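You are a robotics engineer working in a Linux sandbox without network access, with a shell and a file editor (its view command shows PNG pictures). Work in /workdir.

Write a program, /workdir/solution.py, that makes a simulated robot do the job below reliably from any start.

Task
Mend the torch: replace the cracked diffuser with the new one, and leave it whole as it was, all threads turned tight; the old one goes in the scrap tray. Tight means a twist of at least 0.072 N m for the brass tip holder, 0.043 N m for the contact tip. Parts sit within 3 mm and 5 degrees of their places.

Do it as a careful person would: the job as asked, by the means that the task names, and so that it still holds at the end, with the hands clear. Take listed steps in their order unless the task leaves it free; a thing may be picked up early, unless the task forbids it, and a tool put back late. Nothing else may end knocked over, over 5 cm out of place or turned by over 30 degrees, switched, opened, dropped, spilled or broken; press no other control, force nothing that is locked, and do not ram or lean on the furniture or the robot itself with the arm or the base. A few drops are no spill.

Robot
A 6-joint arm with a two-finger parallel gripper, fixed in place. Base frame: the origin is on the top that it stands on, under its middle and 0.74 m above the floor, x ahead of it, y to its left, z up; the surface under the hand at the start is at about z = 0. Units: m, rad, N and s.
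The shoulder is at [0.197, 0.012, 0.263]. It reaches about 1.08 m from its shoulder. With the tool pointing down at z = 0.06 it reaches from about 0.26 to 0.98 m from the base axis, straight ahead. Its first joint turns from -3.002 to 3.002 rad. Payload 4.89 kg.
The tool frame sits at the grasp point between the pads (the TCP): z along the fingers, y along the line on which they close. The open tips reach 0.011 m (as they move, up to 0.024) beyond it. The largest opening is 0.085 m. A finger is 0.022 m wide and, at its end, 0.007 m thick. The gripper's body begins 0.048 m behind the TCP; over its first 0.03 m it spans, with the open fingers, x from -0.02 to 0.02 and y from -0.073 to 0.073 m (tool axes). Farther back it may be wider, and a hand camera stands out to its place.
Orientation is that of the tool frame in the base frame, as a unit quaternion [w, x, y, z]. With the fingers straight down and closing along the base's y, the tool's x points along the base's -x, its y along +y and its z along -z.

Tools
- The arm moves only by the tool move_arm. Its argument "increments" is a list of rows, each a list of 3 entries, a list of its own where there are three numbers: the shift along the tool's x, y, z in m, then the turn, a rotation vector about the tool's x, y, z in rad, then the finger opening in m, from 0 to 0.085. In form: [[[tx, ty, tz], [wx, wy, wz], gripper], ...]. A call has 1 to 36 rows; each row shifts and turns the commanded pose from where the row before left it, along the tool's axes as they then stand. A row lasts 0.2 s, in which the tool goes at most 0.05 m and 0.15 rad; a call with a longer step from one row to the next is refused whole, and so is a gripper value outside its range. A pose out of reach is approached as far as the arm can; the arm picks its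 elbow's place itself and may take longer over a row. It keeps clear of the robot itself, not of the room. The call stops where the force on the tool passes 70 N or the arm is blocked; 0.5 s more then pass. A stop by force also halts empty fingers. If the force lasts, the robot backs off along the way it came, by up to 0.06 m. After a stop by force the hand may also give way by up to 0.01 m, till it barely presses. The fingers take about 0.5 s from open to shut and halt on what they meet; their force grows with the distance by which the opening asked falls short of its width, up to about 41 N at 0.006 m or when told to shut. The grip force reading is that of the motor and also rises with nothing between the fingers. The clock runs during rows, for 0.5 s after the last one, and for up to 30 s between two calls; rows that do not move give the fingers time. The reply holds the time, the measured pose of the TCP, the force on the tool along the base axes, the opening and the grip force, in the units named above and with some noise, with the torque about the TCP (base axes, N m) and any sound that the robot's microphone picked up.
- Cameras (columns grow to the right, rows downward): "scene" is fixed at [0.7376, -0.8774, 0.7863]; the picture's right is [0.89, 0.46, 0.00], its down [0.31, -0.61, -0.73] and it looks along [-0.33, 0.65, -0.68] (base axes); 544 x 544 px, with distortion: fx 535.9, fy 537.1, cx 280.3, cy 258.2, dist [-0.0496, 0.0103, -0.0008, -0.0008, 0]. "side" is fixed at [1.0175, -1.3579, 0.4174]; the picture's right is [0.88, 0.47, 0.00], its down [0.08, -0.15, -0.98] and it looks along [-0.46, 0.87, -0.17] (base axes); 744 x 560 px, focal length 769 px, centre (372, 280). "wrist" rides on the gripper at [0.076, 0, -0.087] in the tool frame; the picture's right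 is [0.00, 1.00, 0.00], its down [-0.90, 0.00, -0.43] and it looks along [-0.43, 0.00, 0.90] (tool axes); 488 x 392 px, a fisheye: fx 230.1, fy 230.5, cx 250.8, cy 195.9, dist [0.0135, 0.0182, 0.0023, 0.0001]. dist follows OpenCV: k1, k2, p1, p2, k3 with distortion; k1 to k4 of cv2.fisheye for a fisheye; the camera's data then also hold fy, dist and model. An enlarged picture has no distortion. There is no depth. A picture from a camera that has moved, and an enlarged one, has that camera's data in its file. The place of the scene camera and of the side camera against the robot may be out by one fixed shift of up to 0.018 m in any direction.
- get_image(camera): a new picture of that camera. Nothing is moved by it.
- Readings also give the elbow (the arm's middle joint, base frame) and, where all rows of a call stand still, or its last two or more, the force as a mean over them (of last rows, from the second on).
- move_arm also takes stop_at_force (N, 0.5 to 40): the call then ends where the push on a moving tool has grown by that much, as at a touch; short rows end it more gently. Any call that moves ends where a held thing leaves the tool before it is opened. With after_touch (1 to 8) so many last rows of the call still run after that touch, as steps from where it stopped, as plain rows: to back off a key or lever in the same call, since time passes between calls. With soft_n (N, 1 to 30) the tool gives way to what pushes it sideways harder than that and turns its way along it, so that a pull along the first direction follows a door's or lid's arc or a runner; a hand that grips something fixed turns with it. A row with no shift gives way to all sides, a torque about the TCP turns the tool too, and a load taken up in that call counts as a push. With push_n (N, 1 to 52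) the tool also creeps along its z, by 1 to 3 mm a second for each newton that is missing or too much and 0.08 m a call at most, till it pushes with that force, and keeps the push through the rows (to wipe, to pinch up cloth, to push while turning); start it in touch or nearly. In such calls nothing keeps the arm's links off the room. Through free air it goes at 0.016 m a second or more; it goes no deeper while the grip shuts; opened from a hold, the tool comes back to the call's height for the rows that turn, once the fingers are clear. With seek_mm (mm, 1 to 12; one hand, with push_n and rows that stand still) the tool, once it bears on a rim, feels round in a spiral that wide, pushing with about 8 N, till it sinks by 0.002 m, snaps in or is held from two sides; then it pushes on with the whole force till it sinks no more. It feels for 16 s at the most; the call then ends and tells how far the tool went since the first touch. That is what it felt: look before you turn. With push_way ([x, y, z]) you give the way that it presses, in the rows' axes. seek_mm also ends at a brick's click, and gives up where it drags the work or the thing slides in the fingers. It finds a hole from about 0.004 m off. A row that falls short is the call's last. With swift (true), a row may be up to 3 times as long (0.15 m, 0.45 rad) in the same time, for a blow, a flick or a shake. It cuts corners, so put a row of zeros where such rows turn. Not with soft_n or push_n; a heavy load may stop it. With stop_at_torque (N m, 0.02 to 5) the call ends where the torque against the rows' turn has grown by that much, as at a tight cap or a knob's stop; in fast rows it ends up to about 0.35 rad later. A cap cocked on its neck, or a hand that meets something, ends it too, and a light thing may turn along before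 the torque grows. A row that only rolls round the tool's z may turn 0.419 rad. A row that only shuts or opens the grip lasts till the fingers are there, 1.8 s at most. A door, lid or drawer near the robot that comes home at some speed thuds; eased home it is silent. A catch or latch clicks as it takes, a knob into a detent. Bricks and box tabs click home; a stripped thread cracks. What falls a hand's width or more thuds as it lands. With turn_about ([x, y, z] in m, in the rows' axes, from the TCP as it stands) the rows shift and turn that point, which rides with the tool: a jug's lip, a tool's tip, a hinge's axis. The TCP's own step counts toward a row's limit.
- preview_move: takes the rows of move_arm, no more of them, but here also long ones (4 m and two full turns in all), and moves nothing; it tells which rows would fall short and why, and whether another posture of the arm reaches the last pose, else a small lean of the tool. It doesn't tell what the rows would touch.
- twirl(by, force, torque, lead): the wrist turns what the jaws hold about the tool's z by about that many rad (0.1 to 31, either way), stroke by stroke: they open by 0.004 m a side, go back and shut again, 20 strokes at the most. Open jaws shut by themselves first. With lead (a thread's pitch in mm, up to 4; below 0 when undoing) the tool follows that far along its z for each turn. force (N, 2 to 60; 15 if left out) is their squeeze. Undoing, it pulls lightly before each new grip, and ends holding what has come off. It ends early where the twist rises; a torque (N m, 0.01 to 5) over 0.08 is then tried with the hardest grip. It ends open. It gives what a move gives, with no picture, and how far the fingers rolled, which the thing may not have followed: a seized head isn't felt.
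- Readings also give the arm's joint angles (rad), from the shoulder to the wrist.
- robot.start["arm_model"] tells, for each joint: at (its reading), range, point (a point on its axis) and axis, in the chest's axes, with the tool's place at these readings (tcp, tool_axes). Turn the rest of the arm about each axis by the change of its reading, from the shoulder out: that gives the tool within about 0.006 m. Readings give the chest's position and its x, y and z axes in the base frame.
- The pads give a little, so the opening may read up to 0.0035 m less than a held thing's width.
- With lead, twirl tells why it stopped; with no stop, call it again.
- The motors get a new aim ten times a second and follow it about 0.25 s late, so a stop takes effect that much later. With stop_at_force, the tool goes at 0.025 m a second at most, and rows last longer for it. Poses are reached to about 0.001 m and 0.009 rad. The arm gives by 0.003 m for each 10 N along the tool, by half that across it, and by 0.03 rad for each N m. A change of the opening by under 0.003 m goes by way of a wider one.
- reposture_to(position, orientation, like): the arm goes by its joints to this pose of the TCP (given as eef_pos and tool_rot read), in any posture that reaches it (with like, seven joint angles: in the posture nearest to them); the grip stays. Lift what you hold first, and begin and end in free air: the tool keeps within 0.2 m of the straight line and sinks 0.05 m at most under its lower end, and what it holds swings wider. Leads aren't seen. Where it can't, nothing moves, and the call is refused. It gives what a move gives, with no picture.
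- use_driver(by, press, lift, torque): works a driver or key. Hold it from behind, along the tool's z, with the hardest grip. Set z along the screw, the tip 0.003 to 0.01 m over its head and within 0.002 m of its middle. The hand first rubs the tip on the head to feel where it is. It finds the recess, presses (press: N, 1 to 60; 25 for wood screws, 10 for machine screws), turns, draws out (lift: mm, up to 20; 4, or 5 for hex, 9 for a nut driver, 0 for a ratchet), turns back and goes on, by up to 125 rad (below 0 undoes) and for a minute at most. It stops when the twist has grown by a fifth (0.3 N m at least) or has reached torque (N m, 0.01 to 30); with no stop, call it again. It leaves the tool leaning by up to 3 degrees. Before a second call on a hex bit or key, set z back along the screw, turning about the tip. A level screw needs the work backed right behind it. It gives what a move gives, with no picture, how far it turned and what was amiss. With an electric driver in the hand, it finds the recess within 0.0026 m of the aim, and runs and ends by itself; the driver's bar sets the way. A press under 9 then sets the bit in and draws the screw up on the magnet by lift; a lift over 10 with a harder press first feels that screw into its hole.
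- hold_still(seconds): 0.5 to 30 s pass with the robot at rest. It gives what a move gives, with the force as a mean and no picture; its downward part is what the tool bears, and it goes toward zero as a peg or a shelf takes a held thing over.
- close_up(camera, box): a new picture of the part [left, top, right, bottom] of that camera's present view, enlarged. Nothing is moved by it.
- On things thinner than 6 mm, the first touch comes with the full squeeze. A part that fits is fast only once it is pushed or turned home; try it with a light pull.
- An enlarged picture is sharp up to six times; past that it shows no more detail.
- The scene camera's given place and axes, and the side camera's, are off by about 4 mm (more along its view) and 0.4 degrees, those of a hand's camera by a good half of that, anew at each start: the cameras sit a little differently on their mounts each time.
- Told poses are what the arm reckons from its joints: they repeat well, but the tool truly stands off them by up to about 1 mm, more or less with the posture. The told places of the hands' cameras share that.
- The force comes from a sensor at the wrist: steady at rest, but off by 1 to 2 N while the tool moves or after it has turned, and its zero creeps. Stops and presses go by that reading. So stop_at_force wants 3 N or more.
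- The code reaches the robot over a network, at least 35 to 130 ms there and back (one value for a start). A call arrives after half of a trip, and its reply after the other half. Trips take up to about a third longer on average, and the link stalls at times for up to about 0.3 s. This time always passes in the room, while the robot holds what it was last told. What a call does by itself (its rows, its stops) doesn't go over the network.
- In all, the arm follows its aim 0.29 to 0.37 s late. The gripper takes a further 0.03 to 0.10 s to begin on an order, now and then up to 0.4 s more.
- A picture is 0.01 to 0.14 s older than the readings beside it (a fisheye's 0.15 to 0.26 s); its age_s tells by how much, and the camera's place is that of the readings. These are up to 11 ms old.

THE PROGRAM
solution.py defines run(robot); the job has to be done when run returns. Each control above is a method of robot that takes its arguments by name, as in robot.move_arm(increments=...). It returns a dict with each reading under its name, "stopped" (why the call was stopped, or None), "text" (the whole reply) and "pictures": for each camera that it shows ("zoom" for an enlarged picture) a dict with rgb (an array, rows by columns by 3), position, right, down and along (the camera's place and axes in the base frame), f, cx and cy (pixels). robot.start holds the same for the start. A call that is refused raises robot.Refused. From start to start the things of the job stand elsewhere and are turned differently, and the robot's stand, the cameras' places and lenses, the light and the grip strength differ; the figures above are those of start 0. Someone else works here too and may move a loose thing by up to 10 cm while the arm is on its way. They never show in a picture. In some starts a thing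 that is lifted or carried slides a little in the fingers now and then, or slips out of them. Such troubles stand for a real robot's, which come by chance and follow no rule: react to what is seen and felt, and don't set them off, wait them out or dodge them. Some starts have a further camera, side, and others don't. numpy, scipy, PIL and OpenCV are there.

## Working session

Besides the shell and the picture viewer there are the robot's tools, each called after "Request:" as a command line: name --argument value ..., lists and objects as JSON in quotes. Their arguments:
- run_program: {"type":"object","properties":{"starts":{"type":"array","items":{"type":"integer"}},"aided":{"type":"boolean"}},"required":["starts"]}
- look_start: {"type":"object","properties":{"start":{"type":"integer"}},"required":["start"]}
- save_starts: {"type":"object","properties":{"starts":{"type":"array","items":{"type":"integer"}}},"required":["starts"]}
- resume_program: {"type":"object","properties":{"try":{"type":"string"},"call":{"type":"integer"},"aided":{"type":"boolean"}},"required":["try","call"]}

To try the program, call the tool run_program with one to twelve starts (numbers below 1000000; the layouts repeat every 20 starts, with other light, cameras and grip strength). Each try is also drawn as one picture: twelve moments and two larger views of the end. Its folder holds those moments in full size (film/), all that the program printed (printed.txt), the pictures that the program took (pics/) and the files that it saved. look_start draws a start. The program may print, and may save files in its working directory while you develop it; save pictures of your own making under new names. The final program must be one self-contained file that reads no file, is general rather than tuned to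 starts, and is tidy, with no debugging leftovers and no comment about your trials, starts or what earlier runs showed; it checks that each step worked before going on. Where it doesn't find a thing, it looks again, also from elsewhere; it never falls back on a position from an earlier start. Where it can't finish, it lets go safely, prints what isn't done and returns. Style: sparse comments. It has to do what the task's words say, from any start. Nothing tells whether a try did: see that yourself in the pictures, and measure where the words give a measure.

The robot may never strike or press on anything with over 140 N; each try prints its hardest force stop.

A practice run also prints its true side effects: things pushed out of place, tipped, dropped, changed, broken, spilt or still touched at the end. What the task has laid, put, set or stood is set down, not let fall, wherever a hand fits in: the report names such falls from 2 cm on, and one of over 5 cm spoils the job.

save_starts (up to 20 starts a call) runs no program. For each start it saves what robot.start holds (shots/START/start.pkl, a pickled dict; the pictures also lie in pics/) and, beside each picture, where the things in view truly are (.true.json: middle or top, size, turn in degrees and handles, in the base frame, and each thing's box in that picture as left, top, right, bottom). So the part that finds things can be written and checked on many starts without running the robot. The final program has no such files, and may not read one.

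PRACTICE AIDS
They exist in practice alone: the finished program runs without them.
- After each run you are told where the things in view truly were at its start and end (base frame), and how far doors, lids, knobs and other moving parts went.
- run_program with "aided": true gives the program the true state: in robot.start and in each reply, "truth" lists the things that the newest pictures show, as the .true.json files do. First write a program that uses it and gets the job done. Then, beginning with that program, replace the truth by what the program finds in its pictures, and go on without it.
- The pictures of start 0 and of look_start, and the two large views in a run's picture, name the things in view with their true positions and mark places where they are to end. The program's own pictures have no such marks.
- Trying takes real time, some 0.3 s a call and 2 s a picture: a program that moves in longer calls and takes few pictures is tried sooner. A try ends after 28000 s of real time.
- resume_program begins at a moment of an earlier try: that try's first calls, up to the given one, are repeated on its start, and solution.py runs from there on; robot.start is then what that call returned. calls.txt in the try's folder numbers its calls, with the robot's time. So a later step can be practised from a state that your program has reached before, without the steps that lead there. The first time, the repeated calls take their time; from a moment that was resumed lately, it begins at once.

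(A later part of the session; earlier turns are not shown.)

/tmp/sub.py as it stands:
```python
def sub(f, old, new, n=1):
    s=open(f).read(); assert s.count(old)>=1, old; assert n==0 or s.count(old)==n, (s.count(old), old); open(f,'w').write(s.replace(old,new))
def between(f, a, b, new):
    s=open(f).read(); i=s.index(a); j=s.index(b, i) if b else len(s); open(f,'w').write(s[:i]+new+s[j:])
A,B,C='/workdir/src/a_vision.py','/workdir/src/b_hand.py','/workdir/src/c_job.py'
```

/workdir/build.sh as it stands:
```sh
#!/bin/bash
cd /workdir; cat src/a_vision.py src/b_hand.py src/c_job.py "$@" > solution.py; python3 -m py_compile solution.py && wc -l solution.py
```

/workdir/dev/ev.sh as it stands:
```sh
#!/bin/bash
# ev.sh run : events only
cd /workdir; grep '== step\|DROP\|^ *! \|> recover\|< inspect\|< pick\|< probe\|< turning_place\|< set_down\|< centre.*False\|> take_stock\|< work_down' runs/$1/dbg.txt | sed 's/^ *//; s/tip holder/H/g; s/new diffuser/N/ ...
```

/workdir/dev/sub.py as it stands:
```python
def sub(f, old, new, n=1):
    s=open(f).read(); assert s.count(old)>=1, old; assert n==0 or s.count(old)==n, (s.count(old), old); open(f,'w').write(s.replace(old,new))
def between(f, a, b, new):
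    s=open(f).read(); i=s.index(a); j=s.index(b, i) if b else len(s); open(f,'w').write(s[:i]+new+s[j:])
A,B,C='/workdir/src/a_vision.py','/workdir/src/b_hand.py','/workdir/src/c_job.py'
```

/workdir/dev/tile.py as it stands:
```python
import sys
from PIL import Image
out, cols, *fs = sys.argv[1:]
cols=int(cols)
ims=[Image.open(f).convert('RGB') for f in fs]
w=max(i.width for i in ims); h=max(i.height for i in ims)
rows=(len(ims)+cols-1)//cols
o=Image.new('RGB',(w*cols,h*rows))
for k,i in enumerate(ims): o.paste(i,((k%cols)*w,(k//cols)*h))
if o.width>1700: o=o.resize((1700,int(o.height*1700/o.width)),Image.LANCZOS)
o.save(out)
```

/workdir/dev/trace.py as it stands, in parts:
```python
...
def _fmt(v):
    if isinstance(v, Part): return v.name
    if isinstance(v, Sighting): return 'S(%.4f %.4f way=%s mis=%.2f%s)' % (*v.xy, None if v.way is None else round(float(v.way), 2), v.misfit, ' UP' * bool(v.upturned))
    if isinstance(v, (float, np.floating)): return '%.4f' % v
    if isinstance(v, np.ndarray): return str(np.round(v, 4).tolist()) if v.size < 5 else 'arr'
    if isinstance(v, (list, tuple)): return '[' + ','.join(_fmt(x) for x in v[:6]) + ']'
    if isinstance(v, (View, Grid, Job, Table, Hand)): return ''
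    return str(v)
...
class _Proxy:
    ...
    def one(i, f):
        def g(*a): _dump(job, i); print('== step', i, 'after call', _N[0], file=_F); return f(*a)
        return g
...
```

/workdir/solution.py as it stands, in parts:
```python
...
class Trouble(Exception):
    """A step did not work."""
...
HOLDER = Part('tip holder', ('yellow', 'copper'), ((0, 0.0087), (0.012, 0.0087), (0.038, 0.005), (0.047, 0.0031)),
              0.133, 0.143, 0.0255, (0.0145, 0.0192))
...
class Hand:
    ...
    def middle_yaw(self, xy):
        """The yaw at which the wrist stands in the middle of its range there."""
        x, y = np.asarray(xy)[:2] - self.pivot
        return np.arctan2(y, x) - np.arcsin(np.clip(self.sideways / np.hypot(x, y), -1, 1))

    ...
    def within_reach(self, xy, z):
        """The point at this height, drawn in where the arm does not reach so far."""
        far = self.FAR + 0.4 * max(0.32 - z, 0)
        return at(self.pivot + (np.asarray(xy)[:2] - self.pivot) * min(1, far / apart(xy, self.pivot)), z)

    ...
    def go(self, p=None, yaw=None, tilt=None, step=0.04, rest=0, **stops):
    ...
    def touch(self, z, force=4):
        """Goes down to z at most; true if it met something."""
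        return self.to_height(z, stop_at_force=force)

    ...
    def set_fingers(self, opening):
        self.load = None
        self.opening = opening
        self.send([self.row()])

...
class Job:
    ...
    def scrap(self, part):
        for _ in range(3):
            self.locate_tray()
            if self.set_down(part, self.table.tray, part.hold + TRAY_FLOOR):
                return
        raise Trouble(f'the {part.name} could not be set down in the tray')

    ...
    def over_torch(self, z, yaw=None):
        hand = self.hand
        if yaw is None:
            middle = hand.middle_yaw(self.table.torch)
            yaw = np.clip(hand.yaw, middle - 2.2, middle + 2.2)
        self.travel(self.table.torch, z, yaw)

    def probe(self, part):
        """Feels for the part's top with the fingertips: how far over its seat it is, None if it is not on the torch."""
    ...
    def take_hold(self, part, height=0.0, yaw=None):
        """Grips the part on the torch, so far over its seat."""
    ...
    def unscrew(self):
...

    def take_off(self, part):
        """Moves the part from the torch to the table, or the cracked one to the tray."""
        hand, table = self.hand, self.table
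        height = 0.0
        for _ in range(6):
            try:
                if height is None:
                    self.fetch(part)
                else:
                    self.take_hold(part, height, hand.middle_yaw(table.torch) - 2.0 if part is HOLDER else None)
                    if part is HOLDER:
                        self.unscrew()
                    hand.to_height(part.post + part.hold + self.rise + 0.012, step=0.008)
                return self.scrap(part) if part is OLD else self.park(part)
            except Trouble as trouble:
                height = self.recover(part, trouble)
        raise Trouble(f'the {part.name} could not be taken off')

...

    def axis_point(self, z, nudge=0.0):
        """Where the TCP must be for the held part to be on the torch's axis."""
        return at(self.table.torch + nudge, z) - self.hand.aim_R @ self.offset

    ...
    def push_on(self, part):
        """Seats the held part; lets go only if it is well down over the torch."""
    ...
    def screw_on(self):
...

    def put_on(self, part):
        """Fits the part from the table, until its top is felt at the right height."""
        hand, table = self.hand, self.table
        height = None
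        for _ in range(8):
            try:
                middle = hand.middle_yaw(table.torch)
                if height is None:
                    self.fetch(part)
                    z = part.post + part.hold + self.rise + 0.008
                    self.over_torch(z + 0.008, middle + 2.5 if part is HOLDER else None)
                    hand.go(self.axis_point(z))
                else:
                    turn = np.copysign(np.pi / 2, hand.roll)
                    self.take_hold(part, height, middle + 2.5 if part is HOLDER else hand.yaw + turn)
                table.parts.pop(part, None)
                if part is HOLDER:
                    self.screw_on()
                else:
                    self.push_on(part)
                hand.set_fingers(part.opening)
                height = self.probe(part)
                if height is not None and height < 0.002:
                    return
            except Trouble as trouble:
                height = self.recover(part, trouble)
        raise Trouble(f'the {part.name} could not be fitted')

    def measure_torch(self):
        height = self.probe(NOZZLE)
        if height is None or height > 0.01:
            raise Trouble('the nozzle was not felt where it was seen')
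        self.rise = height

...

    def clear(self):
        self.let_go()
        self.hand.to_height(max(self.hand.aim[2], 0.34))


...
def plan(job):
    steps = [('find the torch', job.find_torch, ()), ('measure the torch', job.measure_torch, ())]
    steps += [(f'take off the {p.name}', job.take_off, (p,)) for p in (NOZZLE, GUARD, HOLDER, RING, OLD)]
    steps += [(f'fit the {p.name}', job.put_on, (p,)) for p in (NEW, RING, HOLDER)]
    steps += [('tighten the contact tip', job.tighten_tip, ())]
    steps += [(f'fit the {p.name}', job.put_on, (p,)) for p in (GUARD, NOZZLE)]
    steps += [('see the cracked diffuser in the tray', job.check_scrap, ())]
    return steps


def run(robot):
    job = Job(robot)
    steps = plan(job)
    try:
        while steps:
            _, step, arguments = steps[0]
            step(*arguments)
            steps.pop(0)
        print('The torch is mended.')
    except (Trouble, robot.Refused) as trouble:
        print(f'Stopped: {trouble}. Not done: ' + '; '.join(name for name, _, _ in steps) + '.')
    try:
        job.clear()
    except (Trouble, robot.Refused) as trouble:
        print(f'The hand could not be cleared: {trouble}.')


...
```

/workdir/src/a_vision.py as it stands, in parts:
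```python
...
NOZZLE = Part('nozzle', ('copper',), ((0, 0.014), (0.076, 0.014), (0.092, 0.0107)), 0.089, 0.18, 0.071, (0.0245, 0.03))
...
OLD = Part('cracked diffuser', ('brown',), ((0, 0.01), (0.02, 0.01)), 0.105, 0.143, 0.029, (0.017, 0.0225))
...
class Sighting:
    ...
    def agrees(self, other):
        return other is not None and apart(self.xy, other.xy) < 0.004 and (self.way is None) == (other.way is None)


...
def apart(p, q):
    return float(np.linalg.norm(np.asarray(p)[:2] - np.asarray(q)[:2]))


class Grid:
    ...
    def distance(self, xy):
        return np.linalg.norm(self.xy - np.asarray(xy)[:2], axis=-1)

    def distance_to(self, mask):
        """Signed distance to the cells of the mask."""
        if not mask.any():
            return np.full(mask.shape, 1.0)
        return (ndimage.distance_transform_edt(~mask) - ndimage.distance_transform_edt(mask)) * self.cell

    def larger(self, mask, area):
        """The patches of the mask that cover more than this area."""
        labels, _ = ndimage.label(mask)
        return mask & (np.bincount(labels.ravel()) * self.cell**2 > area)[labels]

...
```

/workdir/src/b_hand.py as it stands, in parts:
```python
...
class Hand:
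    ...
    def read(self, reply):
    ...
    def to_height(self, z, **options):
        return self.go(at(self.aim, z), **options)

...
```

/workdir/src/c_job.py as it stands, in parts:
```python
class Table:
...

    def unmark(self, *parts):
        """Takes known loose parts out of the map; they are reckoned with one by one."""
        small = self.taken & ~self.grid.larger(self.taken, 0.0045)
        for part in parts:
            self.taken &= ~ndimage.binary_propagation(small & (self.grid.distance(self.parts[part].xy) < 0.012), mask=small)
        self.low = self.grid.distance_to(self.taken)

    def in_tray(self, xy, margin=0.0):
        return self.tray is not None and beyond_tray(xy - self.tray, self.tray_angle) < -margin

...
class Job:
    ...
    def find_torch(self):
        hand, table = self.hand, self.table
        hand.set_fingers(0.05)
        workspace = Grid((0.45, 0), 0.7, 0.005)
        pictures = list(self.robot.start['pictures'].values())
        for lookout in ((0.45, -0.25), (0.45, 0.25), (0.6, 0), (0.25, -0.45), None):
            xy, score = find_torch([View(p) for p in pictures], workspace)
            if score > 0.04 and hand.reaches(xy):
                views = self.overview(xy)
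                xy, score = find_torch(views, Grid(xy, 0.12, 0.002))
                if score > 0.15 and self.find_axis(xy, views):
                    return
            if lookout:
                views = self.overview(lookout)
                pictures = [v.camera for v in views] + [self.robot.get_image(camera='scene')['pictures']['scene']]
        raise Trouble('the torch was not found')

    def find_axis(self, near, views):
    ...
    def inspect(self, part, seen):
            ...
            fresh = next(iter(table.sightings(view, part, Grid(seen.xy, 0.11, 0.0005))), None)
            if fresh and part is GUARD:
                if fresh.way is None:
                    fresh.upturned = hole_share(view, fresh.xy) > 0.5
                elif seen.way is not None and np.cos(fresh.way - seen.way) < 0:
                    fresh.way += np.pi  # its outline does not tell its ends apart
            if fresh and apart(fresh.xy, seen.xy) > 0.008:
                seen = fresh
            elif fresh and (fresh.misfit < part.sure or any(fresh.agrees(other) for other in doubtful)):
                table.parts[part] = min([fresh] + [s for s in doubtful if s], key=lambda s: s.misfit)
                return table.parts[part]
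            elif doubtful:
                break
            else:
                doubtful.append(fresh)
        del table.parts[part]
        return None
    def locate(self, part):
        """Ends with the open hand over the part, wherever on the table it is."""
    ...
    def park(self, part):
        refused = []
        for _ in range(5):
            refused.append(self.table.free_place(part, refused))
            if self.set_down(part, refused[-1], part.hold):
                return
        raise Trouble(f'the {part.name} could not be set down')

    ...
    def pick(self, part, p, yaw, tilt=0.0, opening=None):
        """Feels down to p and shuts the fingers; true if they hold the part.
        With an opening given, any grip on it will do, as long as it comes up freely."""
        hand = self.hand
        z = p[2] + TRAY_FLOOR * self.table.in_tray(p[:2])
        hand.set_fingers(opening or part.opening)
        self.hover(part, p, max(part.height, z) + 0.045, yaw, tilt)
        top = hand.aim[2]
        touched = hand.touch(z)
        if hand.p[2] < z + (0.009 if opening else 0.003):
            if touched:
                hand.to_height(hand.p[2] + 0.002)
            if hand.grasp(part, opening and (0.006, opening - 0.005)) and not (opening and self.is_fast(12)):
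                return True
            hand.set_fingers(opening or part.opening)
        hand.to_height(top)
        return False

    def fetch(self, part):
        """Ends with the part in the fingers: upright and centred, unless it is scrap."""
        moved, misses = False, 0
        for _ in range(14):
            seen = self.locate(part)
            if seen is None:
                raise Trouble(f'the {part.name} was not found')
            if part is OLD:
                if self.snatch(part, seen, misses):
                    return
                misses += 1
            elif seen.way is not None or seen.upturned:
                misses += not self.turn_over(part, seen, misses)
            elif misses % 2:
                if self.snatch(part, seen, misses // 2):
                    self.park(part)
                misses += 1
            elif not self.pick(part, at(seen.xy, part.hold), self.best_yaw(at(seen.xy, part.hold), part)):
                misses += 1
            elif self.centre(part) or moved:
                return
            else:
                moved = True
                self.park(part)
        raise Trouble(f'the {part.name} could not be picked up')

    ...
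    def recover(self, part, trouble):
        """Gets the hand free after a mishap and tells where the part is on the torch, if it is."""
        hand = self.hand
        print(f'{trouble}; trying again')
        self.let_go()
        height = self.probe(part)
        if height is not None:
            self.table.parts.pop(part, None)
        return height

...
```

View /tmp/t.png

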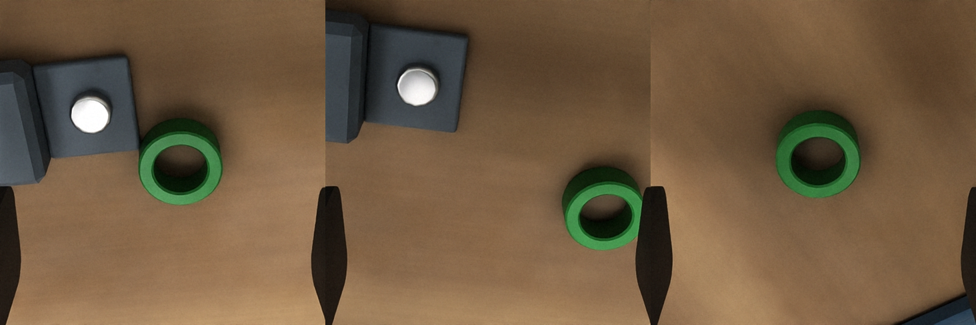

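```bash
cd /workdir && python3 - <<'E'
exec(open('/tmp/sub.py').read())
between(C,'    def unmark(','    def in_tray(','''    def unmark(self, *parts):
        """Takes known loose parts out of the map; they are reckoned with one by one."""
        for part in parts:
            small = self.taken & ~self.grid.larger(self.taken, (2 * part.radius + 0.014) * (part.height + 0.02))
            near = self.grid.distance(self.parts[part].xy) < 0.012
            self.taken &= ~ndimage.binary_propagation(small & near, mask=small)
        self.low = self.grid.distance_to(self.taken)

''')
sub(C,'''        if hand.p[2] < z + (0.009 if opening else 0.003):
            if touched:
                hand.to_height(hand.p[2] + 0.002)
''','''        if hand.p[2] < z + (0.009 if opening else 0.0015):
            if touched:
                hand.to_height(hand.p[2] + 0.004)
''')
sub(C,'''        moved, misses = False, 0
        for _ in range(14):
            seen = self.locate(part)
            if seen is None:
''','''        parts = self.table.parts
        moved, cleared, misses = False, part is NOZZLE, 0
        for _ in range(14):
            seen = self.locate(part)
            if not cleared and NOZZLE in parts and (seen is None or apart(seen.xy, parts[NOZZLE].xy) < 0.09):
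                cleared = True  # the nozzle may hide the part, and it leaves the hand no room
                parts.setdefault(part, Sighting(parts[NOZZLE].xy, None))
                self.fetch(NOZZLE)
                self.park(NOZZLE)
            elif seen is None:
''')
sub(C,'''was not found')
            if part is OLD:''','''was not found')
            elif part is OLD:''')
sub(C,"elif fresh and (fresh.misfit < part.sure or any(fresh.agrees(other) for other in doubtful)):",
      "elif fresh and fresh.misfit < part.sure * (2.5 if any(map(fresh.agrees, doubtful)) else 1):")
E
grep -c 'heard: snap' runs/032_*/dbg.txt; grep -A8 'heard: snap' runs/032_start26/dbg.txt | cut -c1-150; dev/ev.sh 032_start33 | grep -A14 'DROP Z'
```

```text
runs/032_start26/dbg.txt:1
runs/032_start27/dbg.txt:1
runs/032_start28/dbg.txt:0
runs/032_start29/dbg.txt:1
runs/032_start30/dbg.txt:1
runs/032_start31/dbg.txt:0
runs/032_start32/dbg.txt:0
runs/032_start33/dbg.txt:1
  . #789 t1193 touch/push_on p[0.4494, -0.3578, 0.1607] q6 0.25 w0.0276 F[-0.1, 1.4, 9.5] Tz-0.010 ['heard: snap']
  . #790 t1194 push_on/put_on p[0.4491, -0.3575, 0.1607] q6 0.25 w0.0276 F[2.4, -2.4, -5.8] Tz-0.010 
 . #791 t1196 set_fingers/put_on p[0.4491, -0.3574, 0.1607] q6 0.25 w0.0503 F[0.0, -0.1, 0.4] Tz0.000 
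 > probe(nozzle)
  . #792 t1197 travel/over_torch p[0.4491, -0.3572, 0.3031] q6 0.25 w0.0507 F[0.0, 0.2, -0.3] Tz-0.010 
  . #793 t1199 travel/over_torch p[0.4491, -0.3572, 0.3029] q6 0.25 w0.0507 F[-0.2, 0.2, -0.2] Tz-0.010 
  . #794 t1200 realign/travel p[0.4489, -0.3572, 0.3012] q6 0.25 w0.0503 F[-0.3, 0.4, -0.3] Tz0.000 
  . #795 t1201 set_fingers/probe p[0.449, -0.3572, 0.3011] q6 0.25 w0.0144 F[-0.4, 0.2, -0.3] Tz-0.010 
  . #796 t1206 touch/probe p[0.449, -0.357, 0.2061] q6 0.25 w0.0148 F[0.1, -0.4, 0.5] Tz0.000 ['stopped in row 3: the force on the tool changed by as 
DROP Z over call 769
> recover(Z x)
< probe(Z) = 0.0542
< work_down(Z 0.1704 arr) = 0.0443
< probe(Z) = 0.0344
< work_down(Z 0.1704 arr) = 0.0236
< probe(Z) = 0.0385
< work_down(Z 0.1704 arr) = 0.0266
< probe(Z) = 0.0110
< work_down(Z 0.1704 arr) = -0.0004
< probe(Z) = -0.0002
== step 13 after call 944
< inspect(O S(0.5798 -0.3329 None 0.00)) = S(0.5833 -0.3377 None 0.53)
```

```bash
cd /workdir && python3 - <<'E'
exec(open('/tmp/sub.py').read())
between(C,'    def take_off(','    def axis_point(','''    def take_off(self, part, height):
        """Moves the part to the table, or the cracked one to the tray."""
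        hand = self.hand
        if height is None:
            self.fetch(part)
        else:
            self.take_hold(part, height, hand.middle_yaw(self.table.torch) - 2.0 if part is HOLDER else None)
            if part is HOLDER:
                self.unscrew()
            hand.to_height(part.post + part.hold + self.rise + 0.012, step=0.008)
        if part is OLD:
            self.scrap(part)
        else:
            self.park(part)

''')
between(C,'    def put_on(','    def measure_torch(','''    def put_on(self, part, height):
        """Fits the part, and feels whether its top is then at the right height."""
        hand, table = self.hand, self.table
        unwound = hand.middle_yaw(table.torch) + 2.5
        if height is None:
            self.fetch(part)
            z = part.post + part.hold + self.rise + 0.008
            self.over_torch(z + 0.008, unwound if part is HOLDER else None)
            hand.go(self.axis_point(z))
        else:
            self.take_hold(part, height, unwound if part is HOLDER else hand.yaw + np.copysign(np.pi / 2, hand.roll))
        table.parts.pop(part, None)
        if part is HOLDER:
            self.screw_on()
        else:
            self.push_on(part)
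        hand.set_fingers(part.opening)
        height = self.probe(part)
        if height is None or height > 0.002:
            raise Trouble(f'the {part.name} is not seated')

''')
between(C,'    def clear(self):','\n\nNUDGES','''    # Mishaps

    def persist(self, step, part, height):
        """Takes a step, and again after each mishap. height is the part's over its seat, None if it is off the torch."""
        for attempt in range(9):
            try:
                if attempt:
                    self.let_go()
                    height = self.probe(part)
                    if height is not None:
                        self.table.parts.pop(part, None)
                return step(part, height)
            except Trouble as trouble:
                print(f'Mishap: {trouble}.')
        raise Trouble(f'too many mishaps with the {part.name}')

    def let_go(self, level=0.24):
        """Leaves what is held on the torch or on the table, and lifts the open hand."""
        hand = self.hand
        part = hand.load
        if part and not (apart(hand.p, self.table.torch) < 0.01 and hand.p[2] - part.hold < part.post - 0.004):
            try:
                self.park(part)
            except Trouble:
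                if hand.load:
                    hand.touch(0.012, 3)
        hand.set_fingers(max(0.04, min(hand.width + 0.012, 0.085)))
        hand.go(hand.within_reach(hand.aim, max(hand.aim[2], level)))
        if hand.tilt:
            hand.go(tilt=0.0)
''')
sub(C,"job.take_off, (p,))","job.persist, (job.take_off, p, 0.0))")
sub(C,"job.put_on, (p,))","job.persist, (job.put_on, p, None))",2)
sub(C,"job.clear()","job.let_go(0.34)")
sub(C,"print(f'{trouble}; trying again')","print(f'Mishap: {trouble}.')")
E
sed -i "s/if isinstance(v, (View, Grid, Job, Table, Hand)): return ''/if isinstance(v, (View, Grid, Job, Table, Hand)) or callable(v): return ''/" dev/trace.py
sed -i "s/> recover/Mishap/" dev/ev.sh
cat > dev/b.sh <<'E'
#!/bin/bash
cd /workdir; ./build.sh dev/trace.py "$@"; sed -i "s/print(f'Mishap: {trouble}.')/print(f'Mishap: {trouble}.', file=_F)/" solution.py
E
chmod +x dev/b.sh; dev/b.sh dev/torture.py
```

```text
1369 solution.py
```

Request:
run_program --starts '[34]'

```text
start 34: the program ran to its end; ended at 1241 s after 880 calls; force stops 0; side effects: none; picture: runs/033_start34/film.png
truly, at the start (base frame, m): diffuser middle [0.563, -0.363, 0.01], turned 168.0 degrees; spatter guard middle [0.449, -0.357, 0.146], turned -45.0 degrees; contact tip middle [0.449, -0.357, 0.164], turned -45.0 degrees; copper nozzle middle [0.449, -0.357, 0.135], turned -45.0 degrees; scrap top [0.629, -0.46, 0.004], turned -45.0 degrees; leaflet middle [0.638, -0.21, 0.133], turned -50.0 degrees
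truly, at the end (base frame, m): diffuser middle [0.449, -0.357, 0.115], turned 98.0 degrees; contact tip middle [0.449, -0.357, 0.164], turned 9.0 degrees; copper nozzle middle [0.449, -0.357, 0.136], turned -35.0 degrees; cracked diffuser middle [0.628, -0.461, 0.014], turned 24.0 degrees; scrap top [0.629, -0.46, 0.004], turned -45.0 degrees; scrap tray middle [0.629, -0.46, 0.014], turned -45.0 degrees; leaflet middle [0.638, -0.21, 0.133], turned -50.0 degrees
DROP noz aside 29
DROP spa aside 80
DROP tip over 218
DROP tip aside 608
The torch is mended.
```

Request:
run_program --starts '[35,36,37,38,39,40,41,42,43,44,45,48]'

```text
start 35: the program ran to its end; ended at 1139 s after 759 calls; force stops 0; side effects: none; picture: runs/034_start35/film.png
truly, at the start (base frame, m): diffuser middle [0.627, -0.33, 0.01], turned -57.0 degrees; contact tip middle [0.52, -0.286, 0.164], turned -45.0 degrees; copper nozzle middle [0.52, -0.286, 0.135], turned -45.0 degrees; scrap top [0.546, -0.433, 0.004], turned -108.0 degrees
truly, at the end (base frame, m): diffuser middle [0.52, -0.287, 0.115], turned -56.0 degrees; spatter guard middle [0.52, -0.287, 0.146], turned 149.0 degrees; contact tip middle [0.52, -0.286, 0.164], turned 171.0 degrees; copper nozzle middle [0.52, -0.287, 0.136], turned -47.0 degrees; cracked diffuser middle [0.547, -0.431, 0.014], turned -105.0 degrees; scrap top [0.546, -0.433, 0.004], turned -108.0 degrees; scrap tray middle [0.546, -0.433, 0.014], turned -108.0 degrees
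DROP noz over 27
DROP tip over 188
DROP ins aside 367
DROP spa over 610
The torch is mended.

start 36: the program ran to its end; ended at 3124 s after 2084 calls; force stops 0; side effects: none; picture: runs/034_start36/film.png
truly, at the start (base frame, m): diffuser middle [0.635, -0.535, 0.01], turned -77.0 degrees; copper nozzle middle [0.449, -0.357, 0.135], turned -45.0 degrees; scrap top [0.54, -0.438, 0.004], turned 128.0 degrees; scrap tray middle [0.54, -0.438, 0.014], turned 128.0 degrees
truly, at the end (base frame, m): diffuser middle [0.635, -0.535, 0.01], turned -77.0 degrees; insulator ring middle [0.48, -0.375, 0.018], turned 33.0 degrees; spatter guard middle [0.431, -0.495, 0.013], turned -117.0 degrees; brass tip holder middle [0.431, -0.218, 0.011], turned 162.0 degrees; contact tip middle [0.431, -0.218, 0.031], turned 162.0 degrees; copper nozzle middle [0.31, -0.374, 0.046], turned -77.0 degrees; cracked diffuser middle [0.449, -0.357, 0.115], turned -59.0 degrees; scrap top [0.54, -0.438, 0.004], turned 128.0 degrees; scrap tray middle [0.54, -0.438, 0.014], turned 128.0 degrees; leaflet middle [0.781, -0.206, 0.133], turned -64.0 degrees
DROP tip aside 116
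DROP ins aside 180
Stopped: too many mishaps with the insulator ring. Not done: take off the insulator ring; take off the cracked diffuser; fit the new diffuser; fit the insulator ring; fit the tip holder; tighten the contact tip; fit the spatter guard; fit the nozzle; see the cracked diffuser in the tray.

start 37: the program ran to its end; ended at 713 s after 490 calls; force stops 0; side effects: none; picture: runs/034_start37/film.png
truly, at the start (base frame, m): diffuser middle [0.362, -0.23, 0.01], turned 65.0 degrees; spatter guard middle [0.414, -0.322, 0.146], turned -45.0 degrees; contact tip middle [0.414, -0.322, 0.164], turned -45.0 degrees; copper nozzle middle [0.414, -0.322, 0.135], turned -45.0 degrees; scrap top [0.581, -0.471, 0.004], turned 38.0 degrees
truly, at the end (base frame, m): diffuser middle [0.212, -0.165, 0.01], turned -146.0 degrees; insulator ring middle [0.447, -0.186, 0.004], turned -6.0 degrees; spatter guard middle [0.396, -0.459, 0.013], turned -34.0 degrees; brass tip holder middle [0.553, -0.34, 0.011], turned 110.0 degrees; contact tip middle [0.553, -0.34, 0.031], turned 110.0 degrees; copper nozzle middle [0.262, -0.296, 0.014], turned -162.0 degrees; cracked diffuser middle [0.585, -0.472, 0.014], turned -32.0 degrees; scrap top [0.581, -0.471, 0.004], turned 38.0 degrees
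DROP noz over 27
DROP ins over 151
DROP new aside 289
Stopped: it found no way there; nothing moved. Not done: fit the new diffuser; fit the insulator ring; fit the tip holder; tighten the contact tip; fit the spatter guard; fit the nozzle; see the cracked diffuser in the tray.

start 38: the program ran to its end; ended at 2827 s after 2142 calls; force stops 1, the hardest at 70 N; side effects: none; picture: runs/034_start38/film.png
truly, at the start (base frame, m): diffuser middle [0.506, -0.493, 0.01], turned -155.0 degrees; copper nozzle middle [0.449, -0.357, 0.135], turned -45.0 degrees; scrap top [0.629, -0.46, 0.004], turned -45.0 degrees
truly, at the end (base frame, m): diffuser middle [0.449, -0.357, 0.115], turned -112.0 degrees; insulator ring middle [0.426, -0.399, 0.004], turned 148.0 degrees; spatter guard middle [0.431, -0.219, 0.013], turned -34.0 degrees; brass tip holder middle [0.416, -0.492, 0.011], turned -98.0 degrees; contact tip middle [0.416, -0.492, 0.031], turned -98.0 degrees; copper nozzle middle [0.311, -0.374, 0.046], turned -151.0 degrees; cracked diffuser middle [0.632, -0.459, 0.014], turned -39.0 degrees; scrap top [0.629, -0.46, 0.004], turned -45.0 degrees; scrap tray middle [0.629, -0.46, 0.014], turned -45.0 degrees
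DROP tip aside 117
DROP ins over 191
DROP new over 288
DROP ins aside 390
Stopped: too many mishaps with the insulator ring. Not done: fit the insulator ring; fit the tip holder; tighten the contact tip; fit the spatter guard; fit the nozzle; see the cracked diffuser in the tray.

start 39: the program ran to its end; ended at 1009 s after 699 calls; force stops 0; side effects: none; picture: runs/034_start39/film.png
truly, at the start (base frame, m): diffuser middle [0.527, -0.449, 0.01], turned -104.0 degrees; contact tip middle [0.378, -0.428, 0.164], turned -45.0 degrees; copper nozzle middle [0.378, -0.428, 0.135], turned -45.0 degrees; scrap top [0.392, -0.594, 0.004], turned 0.0 degrees; leaflet middle [0.733, -0.214, 0.133], turned -49.0 degrees
truly, at the end (base frame, m): diffuser middle [0.379, -0.428, 0.115], turned -105.0 degrees; spatter guard middle [0.378, -0.428, 0.146], turned -132.0 degrees; contact tip middle [0.378, -0.428, 0.164], turned -144.0 degrees; copper nozzle middle [0.379, -0.429, 0.135], turned -2.0 degrees; cracked diffuser middle [0.394, -0.593, 0.014], turned -32.0 degrees; scrap top [0.392, -0.594, 0.004], turned 0.0 degrees; scrap tray middle [0.392, -0.594, 0.014], turned 0.0 degrees
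DROP noz aside 29
DROP spa over 106
DROP tip aside 285
The torch is mended.

start 40: the program ran to its end; ended at 1987 s after 1471 calls; force stops 0; side effects: none; picture: runs/034_start40/film.png
truly, at the start (base frame, m): diffuser middle [0.567, -0.261, 0.01], turned -96.0 degrees; contact tip middle [0.484, -0.251, 0.164], turned -45.0 degrees; copper nozzle middle [0.484, -0.251, 0.135], turned -45.0 degrees; scrap top [0.607, -0.409, 0.004], turned -128.0 degrees; leaflet middle [0.668, -0.05, 0.133], turned -25.0 degrees
truly, at the end (base frame, m): diffuser middle [0.484, -0.251, 0.115], turned -33.0 degrees; insulator ring middle [0.484, -0.251, 0.129], turned 146.0 degrees; brass tip holder middle [0.484, -0.251, 0.144], turned 51.0 degrees; contact tip middle [0.484, -0.251, 0.164], turned 51.0 degrees; copper nozzle middle [0.466, -0.389, 0.046], turned -104.0 degrees; cracked diffuser middle [0.607, -0.41, 0.014], turned -57.0 degrees; scrap top [0.607, -0.409, 0.004], turned -128.0 degrees; scrap tray middle [0.607, -0.409, 0.014], turned -128.0 degrees
DROP noz aside 29
DROP tip over 178
DROP ins aside 279
DROP spa aside 625
Stopped: too many mishaps with the spatter guard. Not done: fit the spatter guard; fit the nozzle; see the cracked diffuser in the tray.

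start 41: the program ran to its end; ended at 1767 s after 1288 calls; force stops 0; side effects: th guard on the floor; picture: runs/034_start41/film.png
truly, at the start (base frame, m): diffuser middle [0.487, -0.438, 0.01], turned 94.0 degrees; copper nozzle middle [0.378, -0.428, 0.135], turned -45.0 degrees; scrap top [0.547, -0.58, 0.004], turned 136.0 degrees
truly, at the end (base frame, m): diffuser middle [0.378, -0.427, 0.115], turned -46.0 degrees; insulator ring middle [0.379, -0.428, 0.129], turned -62.0 degrees; spatter guard middle [-0.025, -0.951, -0.729], turned -100.0 degrees; brass tip holder middle [0.378, -0.428, 0.144], turned 31.0 degrees; contact tip middle [0.378, -0.428, 0.164], turned 31.0 degrees; copper nozzle middle [0.361, -0.564, 0.046], turned -104.0 degrees; cracked diffuser middle [0.55, -0.577, 0.014], turned -68.0 degrees; scrap top [0.547, -0.58, 0.004], turned 136.0 degrees; scrap tray middle [0.547, -0.58, 0.014], turned 136.0 degrees
DROP ins aside 228
DROP spa over 478
Stopped: too many mishaps with the spatter guard. Not done: fit the spatter guard; fit the nozzle; see the cracked diffuser in the tray.

start 42: the program ran to its end; ended at 1335 s after 966 calls; force stops 0; side effects: th nozzle on the floor; picture: runs/034_start42/film.png
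truly, at the start (base frame, m): diffuser middle [0.369, -0.253, 0.01], turned -110.0 degrees; spatter guard middle [0.378, -0.357, 0.146], turned -45.0 degrees; contact tip middle [0.378, -0.357, 0.164], turned -45.0 degrees; copper nozzle middle [0.378, -0.357, 0.135], turned -45.0 degrees; scrap top [0.52, -0.445, 0.004], turned 139.0 degrees; leaflet middle [0.58, -0.113, 0.133], turned -44.0 degrees
truly, at the end (base frame, m): diffuser middle [0.378, -0.357, 0.115], turned -156.0 degrees; spatter guard middle [0.378, -0.357, 0.146], turned -28.0 degrees; contact tip middle [0.378, -0.357, 0.164], turned -143.0 degrees; copper nozzle middle [-0.295, -0.673, -0.726], turned -82.0 degrees; cracked diffuser middle [0.523, -0.444, 0.014], turned -13.0 degrees; scrap top [0.52, -0.445, 0.004], turned 139.0 degrees; scrap tray middle [0.52, -0.445, 0.014], turned 139.0 degrees
DROP tip over 110
DROP ins aside 204
DROP new over 333
DROP noz over 650
Stopped: too many mishaps with the nozzle. Not done: fit the nozzle; see the cracked diffuser in the tray.

start 43: the program ran to its end; ended at 1201 s after 861 calls; force stops 0; side effects: none; picture: runs/034_start43/film.png
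truly, at the start (base frame, m): diffuser middle [0.464, -0.622, 0.01], turned 0.0 degrees; copper nozzle middle [0.343, -0.392, 0.135], turned -45.0 degrees; scrap top [0.462, -0.397, 0.004], turned 9.0 degrees
truly, at the end (base frame, m): diffuser middle [0.343, -0.393, 0.115], turned 2.0 degrees; spatter guard middle [0.343, -0.392, 0.146], turned -77.0 degrees; contact tip middle [0.343, -0.392, 0.164], turned 128.0 degrees; copper nozzle middle [0.343, -0.393, 0.135], turned -89.0 degrees; cracked diffuser middle [0.463, -0.398, 0.014], turned -28.0 degrees; scrap top [0.462, -0.397, 0.004], turned 9.0 degrees; scrap tray middle [0.462, -0.397, 0.014], turned 9.0 degrees; leaflet middle [0.62, -0.129, 0.133], turned -36.0 degrees
DROP ins aside 134
DROP tip aside 305
DROP spa aside 637
DROP noz aside 753
The torch is mended.

start 44: the program ran to its end; ended at 2869 s after 1987 calls; force stops 0; side effects: none; picture: runs/034_start44/film.png
truly, at the start (base frame, m): diffuser middle [0.57, -0.309, 0.01], turned 171.0 degrees; contact tip middle [0.484, -0.322, 0.164], turned -45.0 degrees; copper nozzle middle [0.484, -0.322, 0.135], turned -45.0 degrees; scrap top [0.576, -0.499, 0.004], turned -172.0 degrees; leaflet middle [0.648, -0.159, 0.133], turned -35.0 degrees
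truly, at the end (base frame, m): diffuser middle [0.551, -0.398, 0.01], turned 166.0 degrees; insulator ring middle [0.484, -0.322, 0.129], turned -45.0 degrees; spatter guard middle [0.602, -0.397, 0.013], turned -40.0 degrees; brass tip holder middle [0.529, -0.273, 0.009], turned 132.0 degrees; contact tip middle [0.515, -0.287, 0.011], turned 132.0 degrees; copper nozzle middle [0.347, -0.338, 0.046], turned -150.0 degrees; cracked diffuser middle [0.484, -0.322, 0.115], turned -45.0 degrees; scrap top [0.576, -0.499, 0.004], turned -172.0 degrees; leaflet middle [0.648, -0.159, 0.133], turned -35.0 degrees; scrap tray middle [0.576, -0.499, 0.014], turned -172.0 degrees
Stopped: too many mishaps with the tip holder. Not done: take off the tip holder; take off the insulator ring; take off the cracked diffuser; fit the new diffuser; fit the insulator ring; fit the tip holder; tighten the contact tip; fit the spatter guard; fit the nozzle; see the cracked diffuser in the tray.

start 45: the program ran to its end; ended at 387 s after 288 calls; force stops 0; side effects: none; picture: runs/034_start45/film.png
truly, at the start (base frame, m): diffuser middle [0.458, -0.335, 0.01], turned 27.0 degrees; spatter guard middle [0.414, -0.392, 0.146], turned -45.0 degrees; contact tip middle [0.414, -0.392, 0.164], turned -45.0 degrees; copper nozzle middle [0.414, -0.392, 0.135], turned -45.0 degrees; scrap top [0.393, -0.542, 0.004], turned 131.0 degrees
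truly, at the end (base frame, m): diffuser middle [0.458, -0.335, 0.01], turned 27.0 degrees; insulator ring middle [0.414, -0.393, 0.129], turned -45.0 degrees; spatter guard middle [0.498, -0.503, 0.013], turned -47.0 degrees; brass tip holder middle [0.338, -0.22, 0.008], turned -173.0 degrees; contact tip middle [0.334, -0.201, 0.006], turned -173.0 degrees; copper nozzle middle [0.276, -0.41, 0.046], turned -151.0 degrees; cracked diffuser middle [0.414, -0.393, 0.115], turned -46.0 degrees; scrap top [0.393, -0.542, 0.004], turned 131.0 degrees; leaflet middle [0.556, -0.109, 0.133], turned -66.0 degrees
DROP tip over 118
Stopped: too many mishaps with the tip holder. Not done: take off the tip holder; take off the insulator ring; take off the cracked diffuser; fit the new diffuser; fit the insulator ring; fit the tip holder; tighten the contact tip; fit the spatter guard; fit the nozzle; see the cracked diffuser in the tray.

start 48: the program ran to its end; ended at 820 s after 587 calls; force stops 0; side effects: none; picture: runs/034_start48/film.png
truly, at the start (base frame, m): diffuser middle [0.614, 0.285, 0.01], turned 87.0 degrees; contact tip middle [0.57, 0.165, 0.164], turned 0.0 degrees; copper nozzle middle [0.57, 0.165, 0.135], turned 0.0 degrees; scrap top [0.806, 0.105, 0.004], turned -118.0 degrees; leaflet middle [0.46, 0.505, 0.133], turned 16.0 degrees
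truly, at the end (base frame, m): diffuser middle [0.57, 0.165, 0.115], turned 84.0 degrees; contact tip middle [0.57, 0.165, 0.164], turned 43.0 degrees; copper nozzle middle [0.57, 0.165, 0.135], turned 42.0 degrees; cracked diffuser middle [0.807, 0.109, 0.014], turned 10.0 degrees; scrap top [0.806, 0.105, 0.004], turned -118.0 degrees; scrap tray middle [0.806, 0.105, 0.014], turned -118.0 degrees
DROP tip over 116
The torch is mended.
```

```bash
cd /workdir && dev/ev.sh 034_start44 130 | sed -n '/step 4/,$p' | head -32; echo ----; dev/ev.sh 034_start45 130 | sed -n '/DROP/,$p' | head -24; echo ---; dev/ev.sh 034_start37 130 | tail -12
```

```text
== step 4 after call 47
! take_off Slipped('the H slipped out')
Mishap: the H slipped out.
< probe(H) = None
> take_stock([,])
< inspect(H S(0.5314 -0.2699 None 1.99)) = None
< inspect(H S(0.3442 -0.3361 -0.33 3.71)) = None
< inspect(H S(0.5233 -0.2828 3.9 2.71)) = S(0.5213 -0.2810 3.93 0.66)
< turning_place(H) = [[0.3891, -0.471],-0.1970]
< pick(H [0.5312, -0.271, 0.026] 0.7934 0.0000 0.0294) = False
< inspect(H S(0.5213 -0.2810 3.93 0.66)) = S(0.5213 -0.2811 3.93 0.59)
< turning_place(H) = [[0.3891, -0.471],-0.1970]
< pick(H [0.5266, -0.281, 0.026] 0.0076 0.0000 0.0575) = False
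< inspect(H S(0.5213 -0.2811 3.93 0.59)) = S(0.5214 -0.2809 3.94 0.56)
< turning_place(H) = [[0.3891, -0.471],-0.1970]
< pick(H [0.5266, -0.2808, 0.026] -3.1303 0.0000 0.0575) = False
< inspect(H S(0.5214 -0.2809 3.94 0.56)) = S(0.5215 -0.2810 3.94 0.58)
< turning_place(H) = [[0.3891, -0.471],-0.1970]
< pick(H [0.5116, -0.2911, 0.026] -2.3456 0.0000 0.0294) = False
< inspect(H S(0.5215 -0.2810 3.94 0.58)) = S(0.5213 -0.2807 3.94 0.73)
< turning_place(H) = [[0.3891, -0.471],-0.1970]
< pick(H [0.5213, -0.2807, 0.026] 1.5788 0.0000 0.0575) = False
< inspect(H S(0.5213 -0.2807 3.94 0.73)) = S(0.5213 -0.2807 3.94 0.59)
< turning_place(H) = [[0.3891, -0.471],-0.1970]
< pick(H [0.5213, -0.2859, 0.026] -1.5620 0.0000 0.0575) = False
< inspect(H S(0.5213 -0.2807 3.94 0.59)) = S(0.5214 -0.2810 3.94 0.56)
< turning_place(H) = [[0.3891, -0.471],-0.1970]
< pick(H [0.5177, -0.2774, 0.026] -0.7730 0.0000 0.0590) = False
< inspect(H S(0.5214 -0.2810 3.94 0.56)) = S(0.5214 -0.2808 3.93 0.65)
< turning_place(H) = [[0.3891, -0.471],-0.1970]
< pick(H [0.5313, -0.2707, 0.026] 0.7926 0.0000 0.0294) = False
< inspect(H S(0.5214 -0.2808 3.93 0.65)) = S(0.5210 -0.2808 3.94 0.61)
----
DROP H over call 118
! take_off Slipped('x')
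Mishap: x.
< probe(H) = None
> take_stock([,])
< inspect(H S(0.3335 -0.2087 1.8 2.30)) = S(0.3347 -0.2063 1.76 0.48)
< turning_place(H) = [[0.5333, -0.6319],0.7019]
! pick Trouble('the arm fell short of its aim')
! snatch Trouble('the arm fell short of its aim')
! turn_over Trouble('the arm fell short of its aim')
! fetch Trouble('the arm fell short of its aim')
! take_off Trouble('the arm fell short of its aim')
Mishap: the arm fell short of its aim.
< probe(H) = None
< inspect(H S(0.3347 -0.2063 1.76 0.48)) = S(0.3347 -0.2065 1.76 0.50)
< turning_place(H) = [[0.5333, -0.6319],0.7019]
! pick Trouble('the arm fell short of its aim')
! snatch Trouble('the arm fell short of its aim')
! turn_over Trouble('the arm fell short of its aim')
! fetch Trouble('the arm fell short of its aim')
! take_off Trouble('the arm fell short of its aim')
Mishap: the arm fell short of its aim.
< probe(H) = None
< inspect(H S(0.3347 -0.2065 1.76 0.50)) = S(0.3351 -0.2065 1.76 0.49)
---
< inspect(N S(0.4719 -0.5182 5.26 2.63)) = None
< inspect(N S(0.1329 -0.3608 2.09 1.67)) = None
< inspect(N S(0.3656 -0.3271 2.57 2.28)) = None
< inspect(N S(0.3981 -0.3438 None 2.50)) = None
< inspect(N S(0.4338 -0.3519 2.75 3.02)) = None
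< inspect(N S(0.2077 -0.5230 None 2.06)) = None
< inspect(N S(0.2051 -0.3686 None 2.67)) = None
! inspect Refused('it found no way there; nothing moved')
! locate Refused('it found no way there; nothing moved')
! fetch Refused('it found no way there; nothing moved')
! put_on Refused('it found no way there; nothing moved')
! persist Refused('it found no way there; nothing moved')
```

```bash
cd /workdir && grep -m1 -B14 -A1 '! take_off' runs/034_start44/dbg.txt | cut -c1-160 | tail -6; grep -m1 -A14 '> pick(tip holder \[0.5312' runs/034_start44/dbg.txt | cut -c1-160;  echo; grep -m1 -B7 'fell short' runs/034_start45/dbg.txt | cut -c1-220; echo; grep -m1 -B6 'Refused' runs/034_start37/dbg.txt | cut -c1-200; ls runs/034_start44/pics/*zoom.png | xargs -n1 basename | sort -n | head -12 | tr '\n' ' '
```

```text
    . #112 t160 is_fast/unscrew p[0.4852, -0.321, 0.1703] q6 -1.67 w0.0161 F[-0.1, 0.2, 0.2] Tz-0.010 
   < is_fast() = False
  . #113 t161 take_off/persist p[0.4853, -0.321, 0.1806] q6 -1.66 w0.0161 F[-0.2, 0.2, -0.8] Tz-0.010 
  . #114 t162 travel/_toss p[0.485, -0.3207, 0.2247] q6 -1.66 w0.0000 F[-0.1, -0.2, -0.1] Tz-0.010 ['heard: thud']
 ! take_off Slipped('the tip holder slipped out')
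Mishap: the tip holder slipped out.
     > pick(tip holder [0.5312, -0.271, 0.026] 0.7934 0.0000 0.0294)
      . #177 t238 set_fingers/pick p[0.523, -0.283, 0.2322] q6 0.02 w0.0293 F[1.7, 5.3, -2.5] Tz0.130 
      . #178 t240 spin/travel p[0.523, -0.283, 0.2319] q6 -1.60 w0.0293 F[0.2, -0.2, -0.2] Tz-0.010 
      . #179 t241 travel/hover p[0.5308, -0.2712, 0.2317] q6 -1.57 w0.0293 F[-0.1, 0.1, -0.5] Tz-0.010 
      . #180 t242 travel/hover p[0.5312, -0.2712, 0.152] q6 -1.57 w0.0293 F[0.1, -0.3, 0.4] Tz0.010 
      . #181 t247 touch/pick p[0.5314, -0.2713, 0.0514] q6 -1.57 w0.0293 F[-0.1, -0.3, 0.2] Tz0.000 ['stopped in row 4: the force on the tool changed by as much
      . #182 t248 pick/snatch p[0.5315, -0.2707, 0.1528] q6 -1.57 w0.0293 F[0.2, 0.1, -1.4] Tz-0.010 
     < pick(tip holder [0.5312, -0.271, 0.026] 0.7934 0.0000 0.0294) = False
    < snatch(tip holder S(0.5213 -0.2810 way=3.93 mis=0.66) 0) = False
   < turn_over(tip holder S(0.5213 -0.2810 way=3.93 mis=0.66) 0) = False
   > locate(tip holder)
    > inspect(tip holder S(0.5213 -0.2810 way=3.93 mis=0.66))
     . #183 t250 set_fingers/inspect p[0.5314, -0.2706, 0.1523] q6 -1.57 w0.0580 F[-0.1, -0.3, -1.3] Tz-0.020 
     . #184 t251 travel/hover p[0.5312, -0.271, 0.2228] q6 -1.57 w0.0580 F[-0.3, -0.2, -1.3] Tz-0.010 
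     . #185 t252 travel/hover p[0.5214, -0.2812, 0.2228] q6 -1.59 w0.0580 F[0.4, 0.9, -0.6] Tz-0.010 

    > snatch(tip holder S(0.3347 -0.2063 way=1.76 mis=0.48) 0)
     > pick(tip holder [0.3321, -0.1924, 0.03] -1.3802 -0.5236 0.0294)
      . #141 t199 set_fingers/pick p[0.3334, -0.2082, 0.0921] q6 0.30 w0.0301 F[3.0, 2.2, 3.7] Tz0.140 
      . #142 t200 travel/hover p[0.3333, -0.2083, 0.2232] q6 0.29 w0.0301 F[3.1, 1.9, 3.3] Tz0.100 
      . #143 t201 travel/hover p[0.3316, -0.1928, 0.2224] q6 0.35 w0.0301 F[2.5, 1.9, 3.4] Tz0.120 
      . #144 t203 travel/hover p[0.332, -0.1927, 0.2229] q6 0.49 w0.0301 F[1.6, 1.5, 4.3] Tz0.000 
      . #145 t204 travel/hover p[0.3317, -0.1926, 0.1671] q6 0.49 w0.0301 F[1.8, 2.0, 4.3] Tz-0.010 ['out of reach, approached as far as the arm can: row 2 (row 2']
     ! pick Trouble('the arm fell short of its aim')

    < inspect(new diffuser S(0.2051 -0.3686 way=None mis=2.67)) = None
    > inspect(new diffuser S(0.0875 -0.3853 way=None mis=1.05))
     . #484 t704 set_fingers/inspect p[0.2054, -0.3688, 0.065] q6 -0.79 w0.0584 F[-0.3, -0.3, 0.1] Tz0.000 
     . #485 t706 travel/hover p[0.2053, -0.3676, 0.3236] q6 -0.79 w0.0584 F[-0.1, -0.5, -0.3] Tz-0.010 
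     . #486 t709 spin/travel p[0.2053, -0.3687, 0.3237] q6 2.53 w0.0584 F[-0.6, -0.5, 0.0] Tz0.010 
     . #487 t710 travel/hover p[0.0899, -0.3843, 0.3237] q6 2.22 w0.0584 F[-0.5, -0.9, 0.1] Tz0.020 
    ! inspect Refused('it found no way there; nothing moved')
013_zoom.png 016_zoom.png 163_zoom.png 169_zoom.png 174_zoom.png 181_zoom.png 186_zoom.png 190_zoom.png 203_zoom.png 208_zoom.png 221_zoom.png 227_zoom.png 
```

```bash
cd /workdir && python3 dev/tile.py /tmp/t.png 3 runs/034_start44/pics/203_zoom.png runs/034_start44/pics/208_zoom.png $(ls runs/034_start44/pics/1[45]*_wrist.png | head -1); ls runs/034_start44/film | tr '\n' ' '; ls runs/034_start44/pics/*_wrist.png | head -5
```

```text
00_0s.png 01_70s.png 02_147s.png 03_229s.png 04_458s.png 05_702s.png 06_966s.png 07_1324s.png 08_1814s.png 09_2119s.png 10_2475s.png 11_2869s.png runs/034_start44/pics/000_wrist.png
runs/034_start44/pics/006_wrist.png
runs/034_start44/pics/009_wrist.png
runs/034_start44/pics/153_wrist.png
runs/034_start44/pics/156_wrist.png
```

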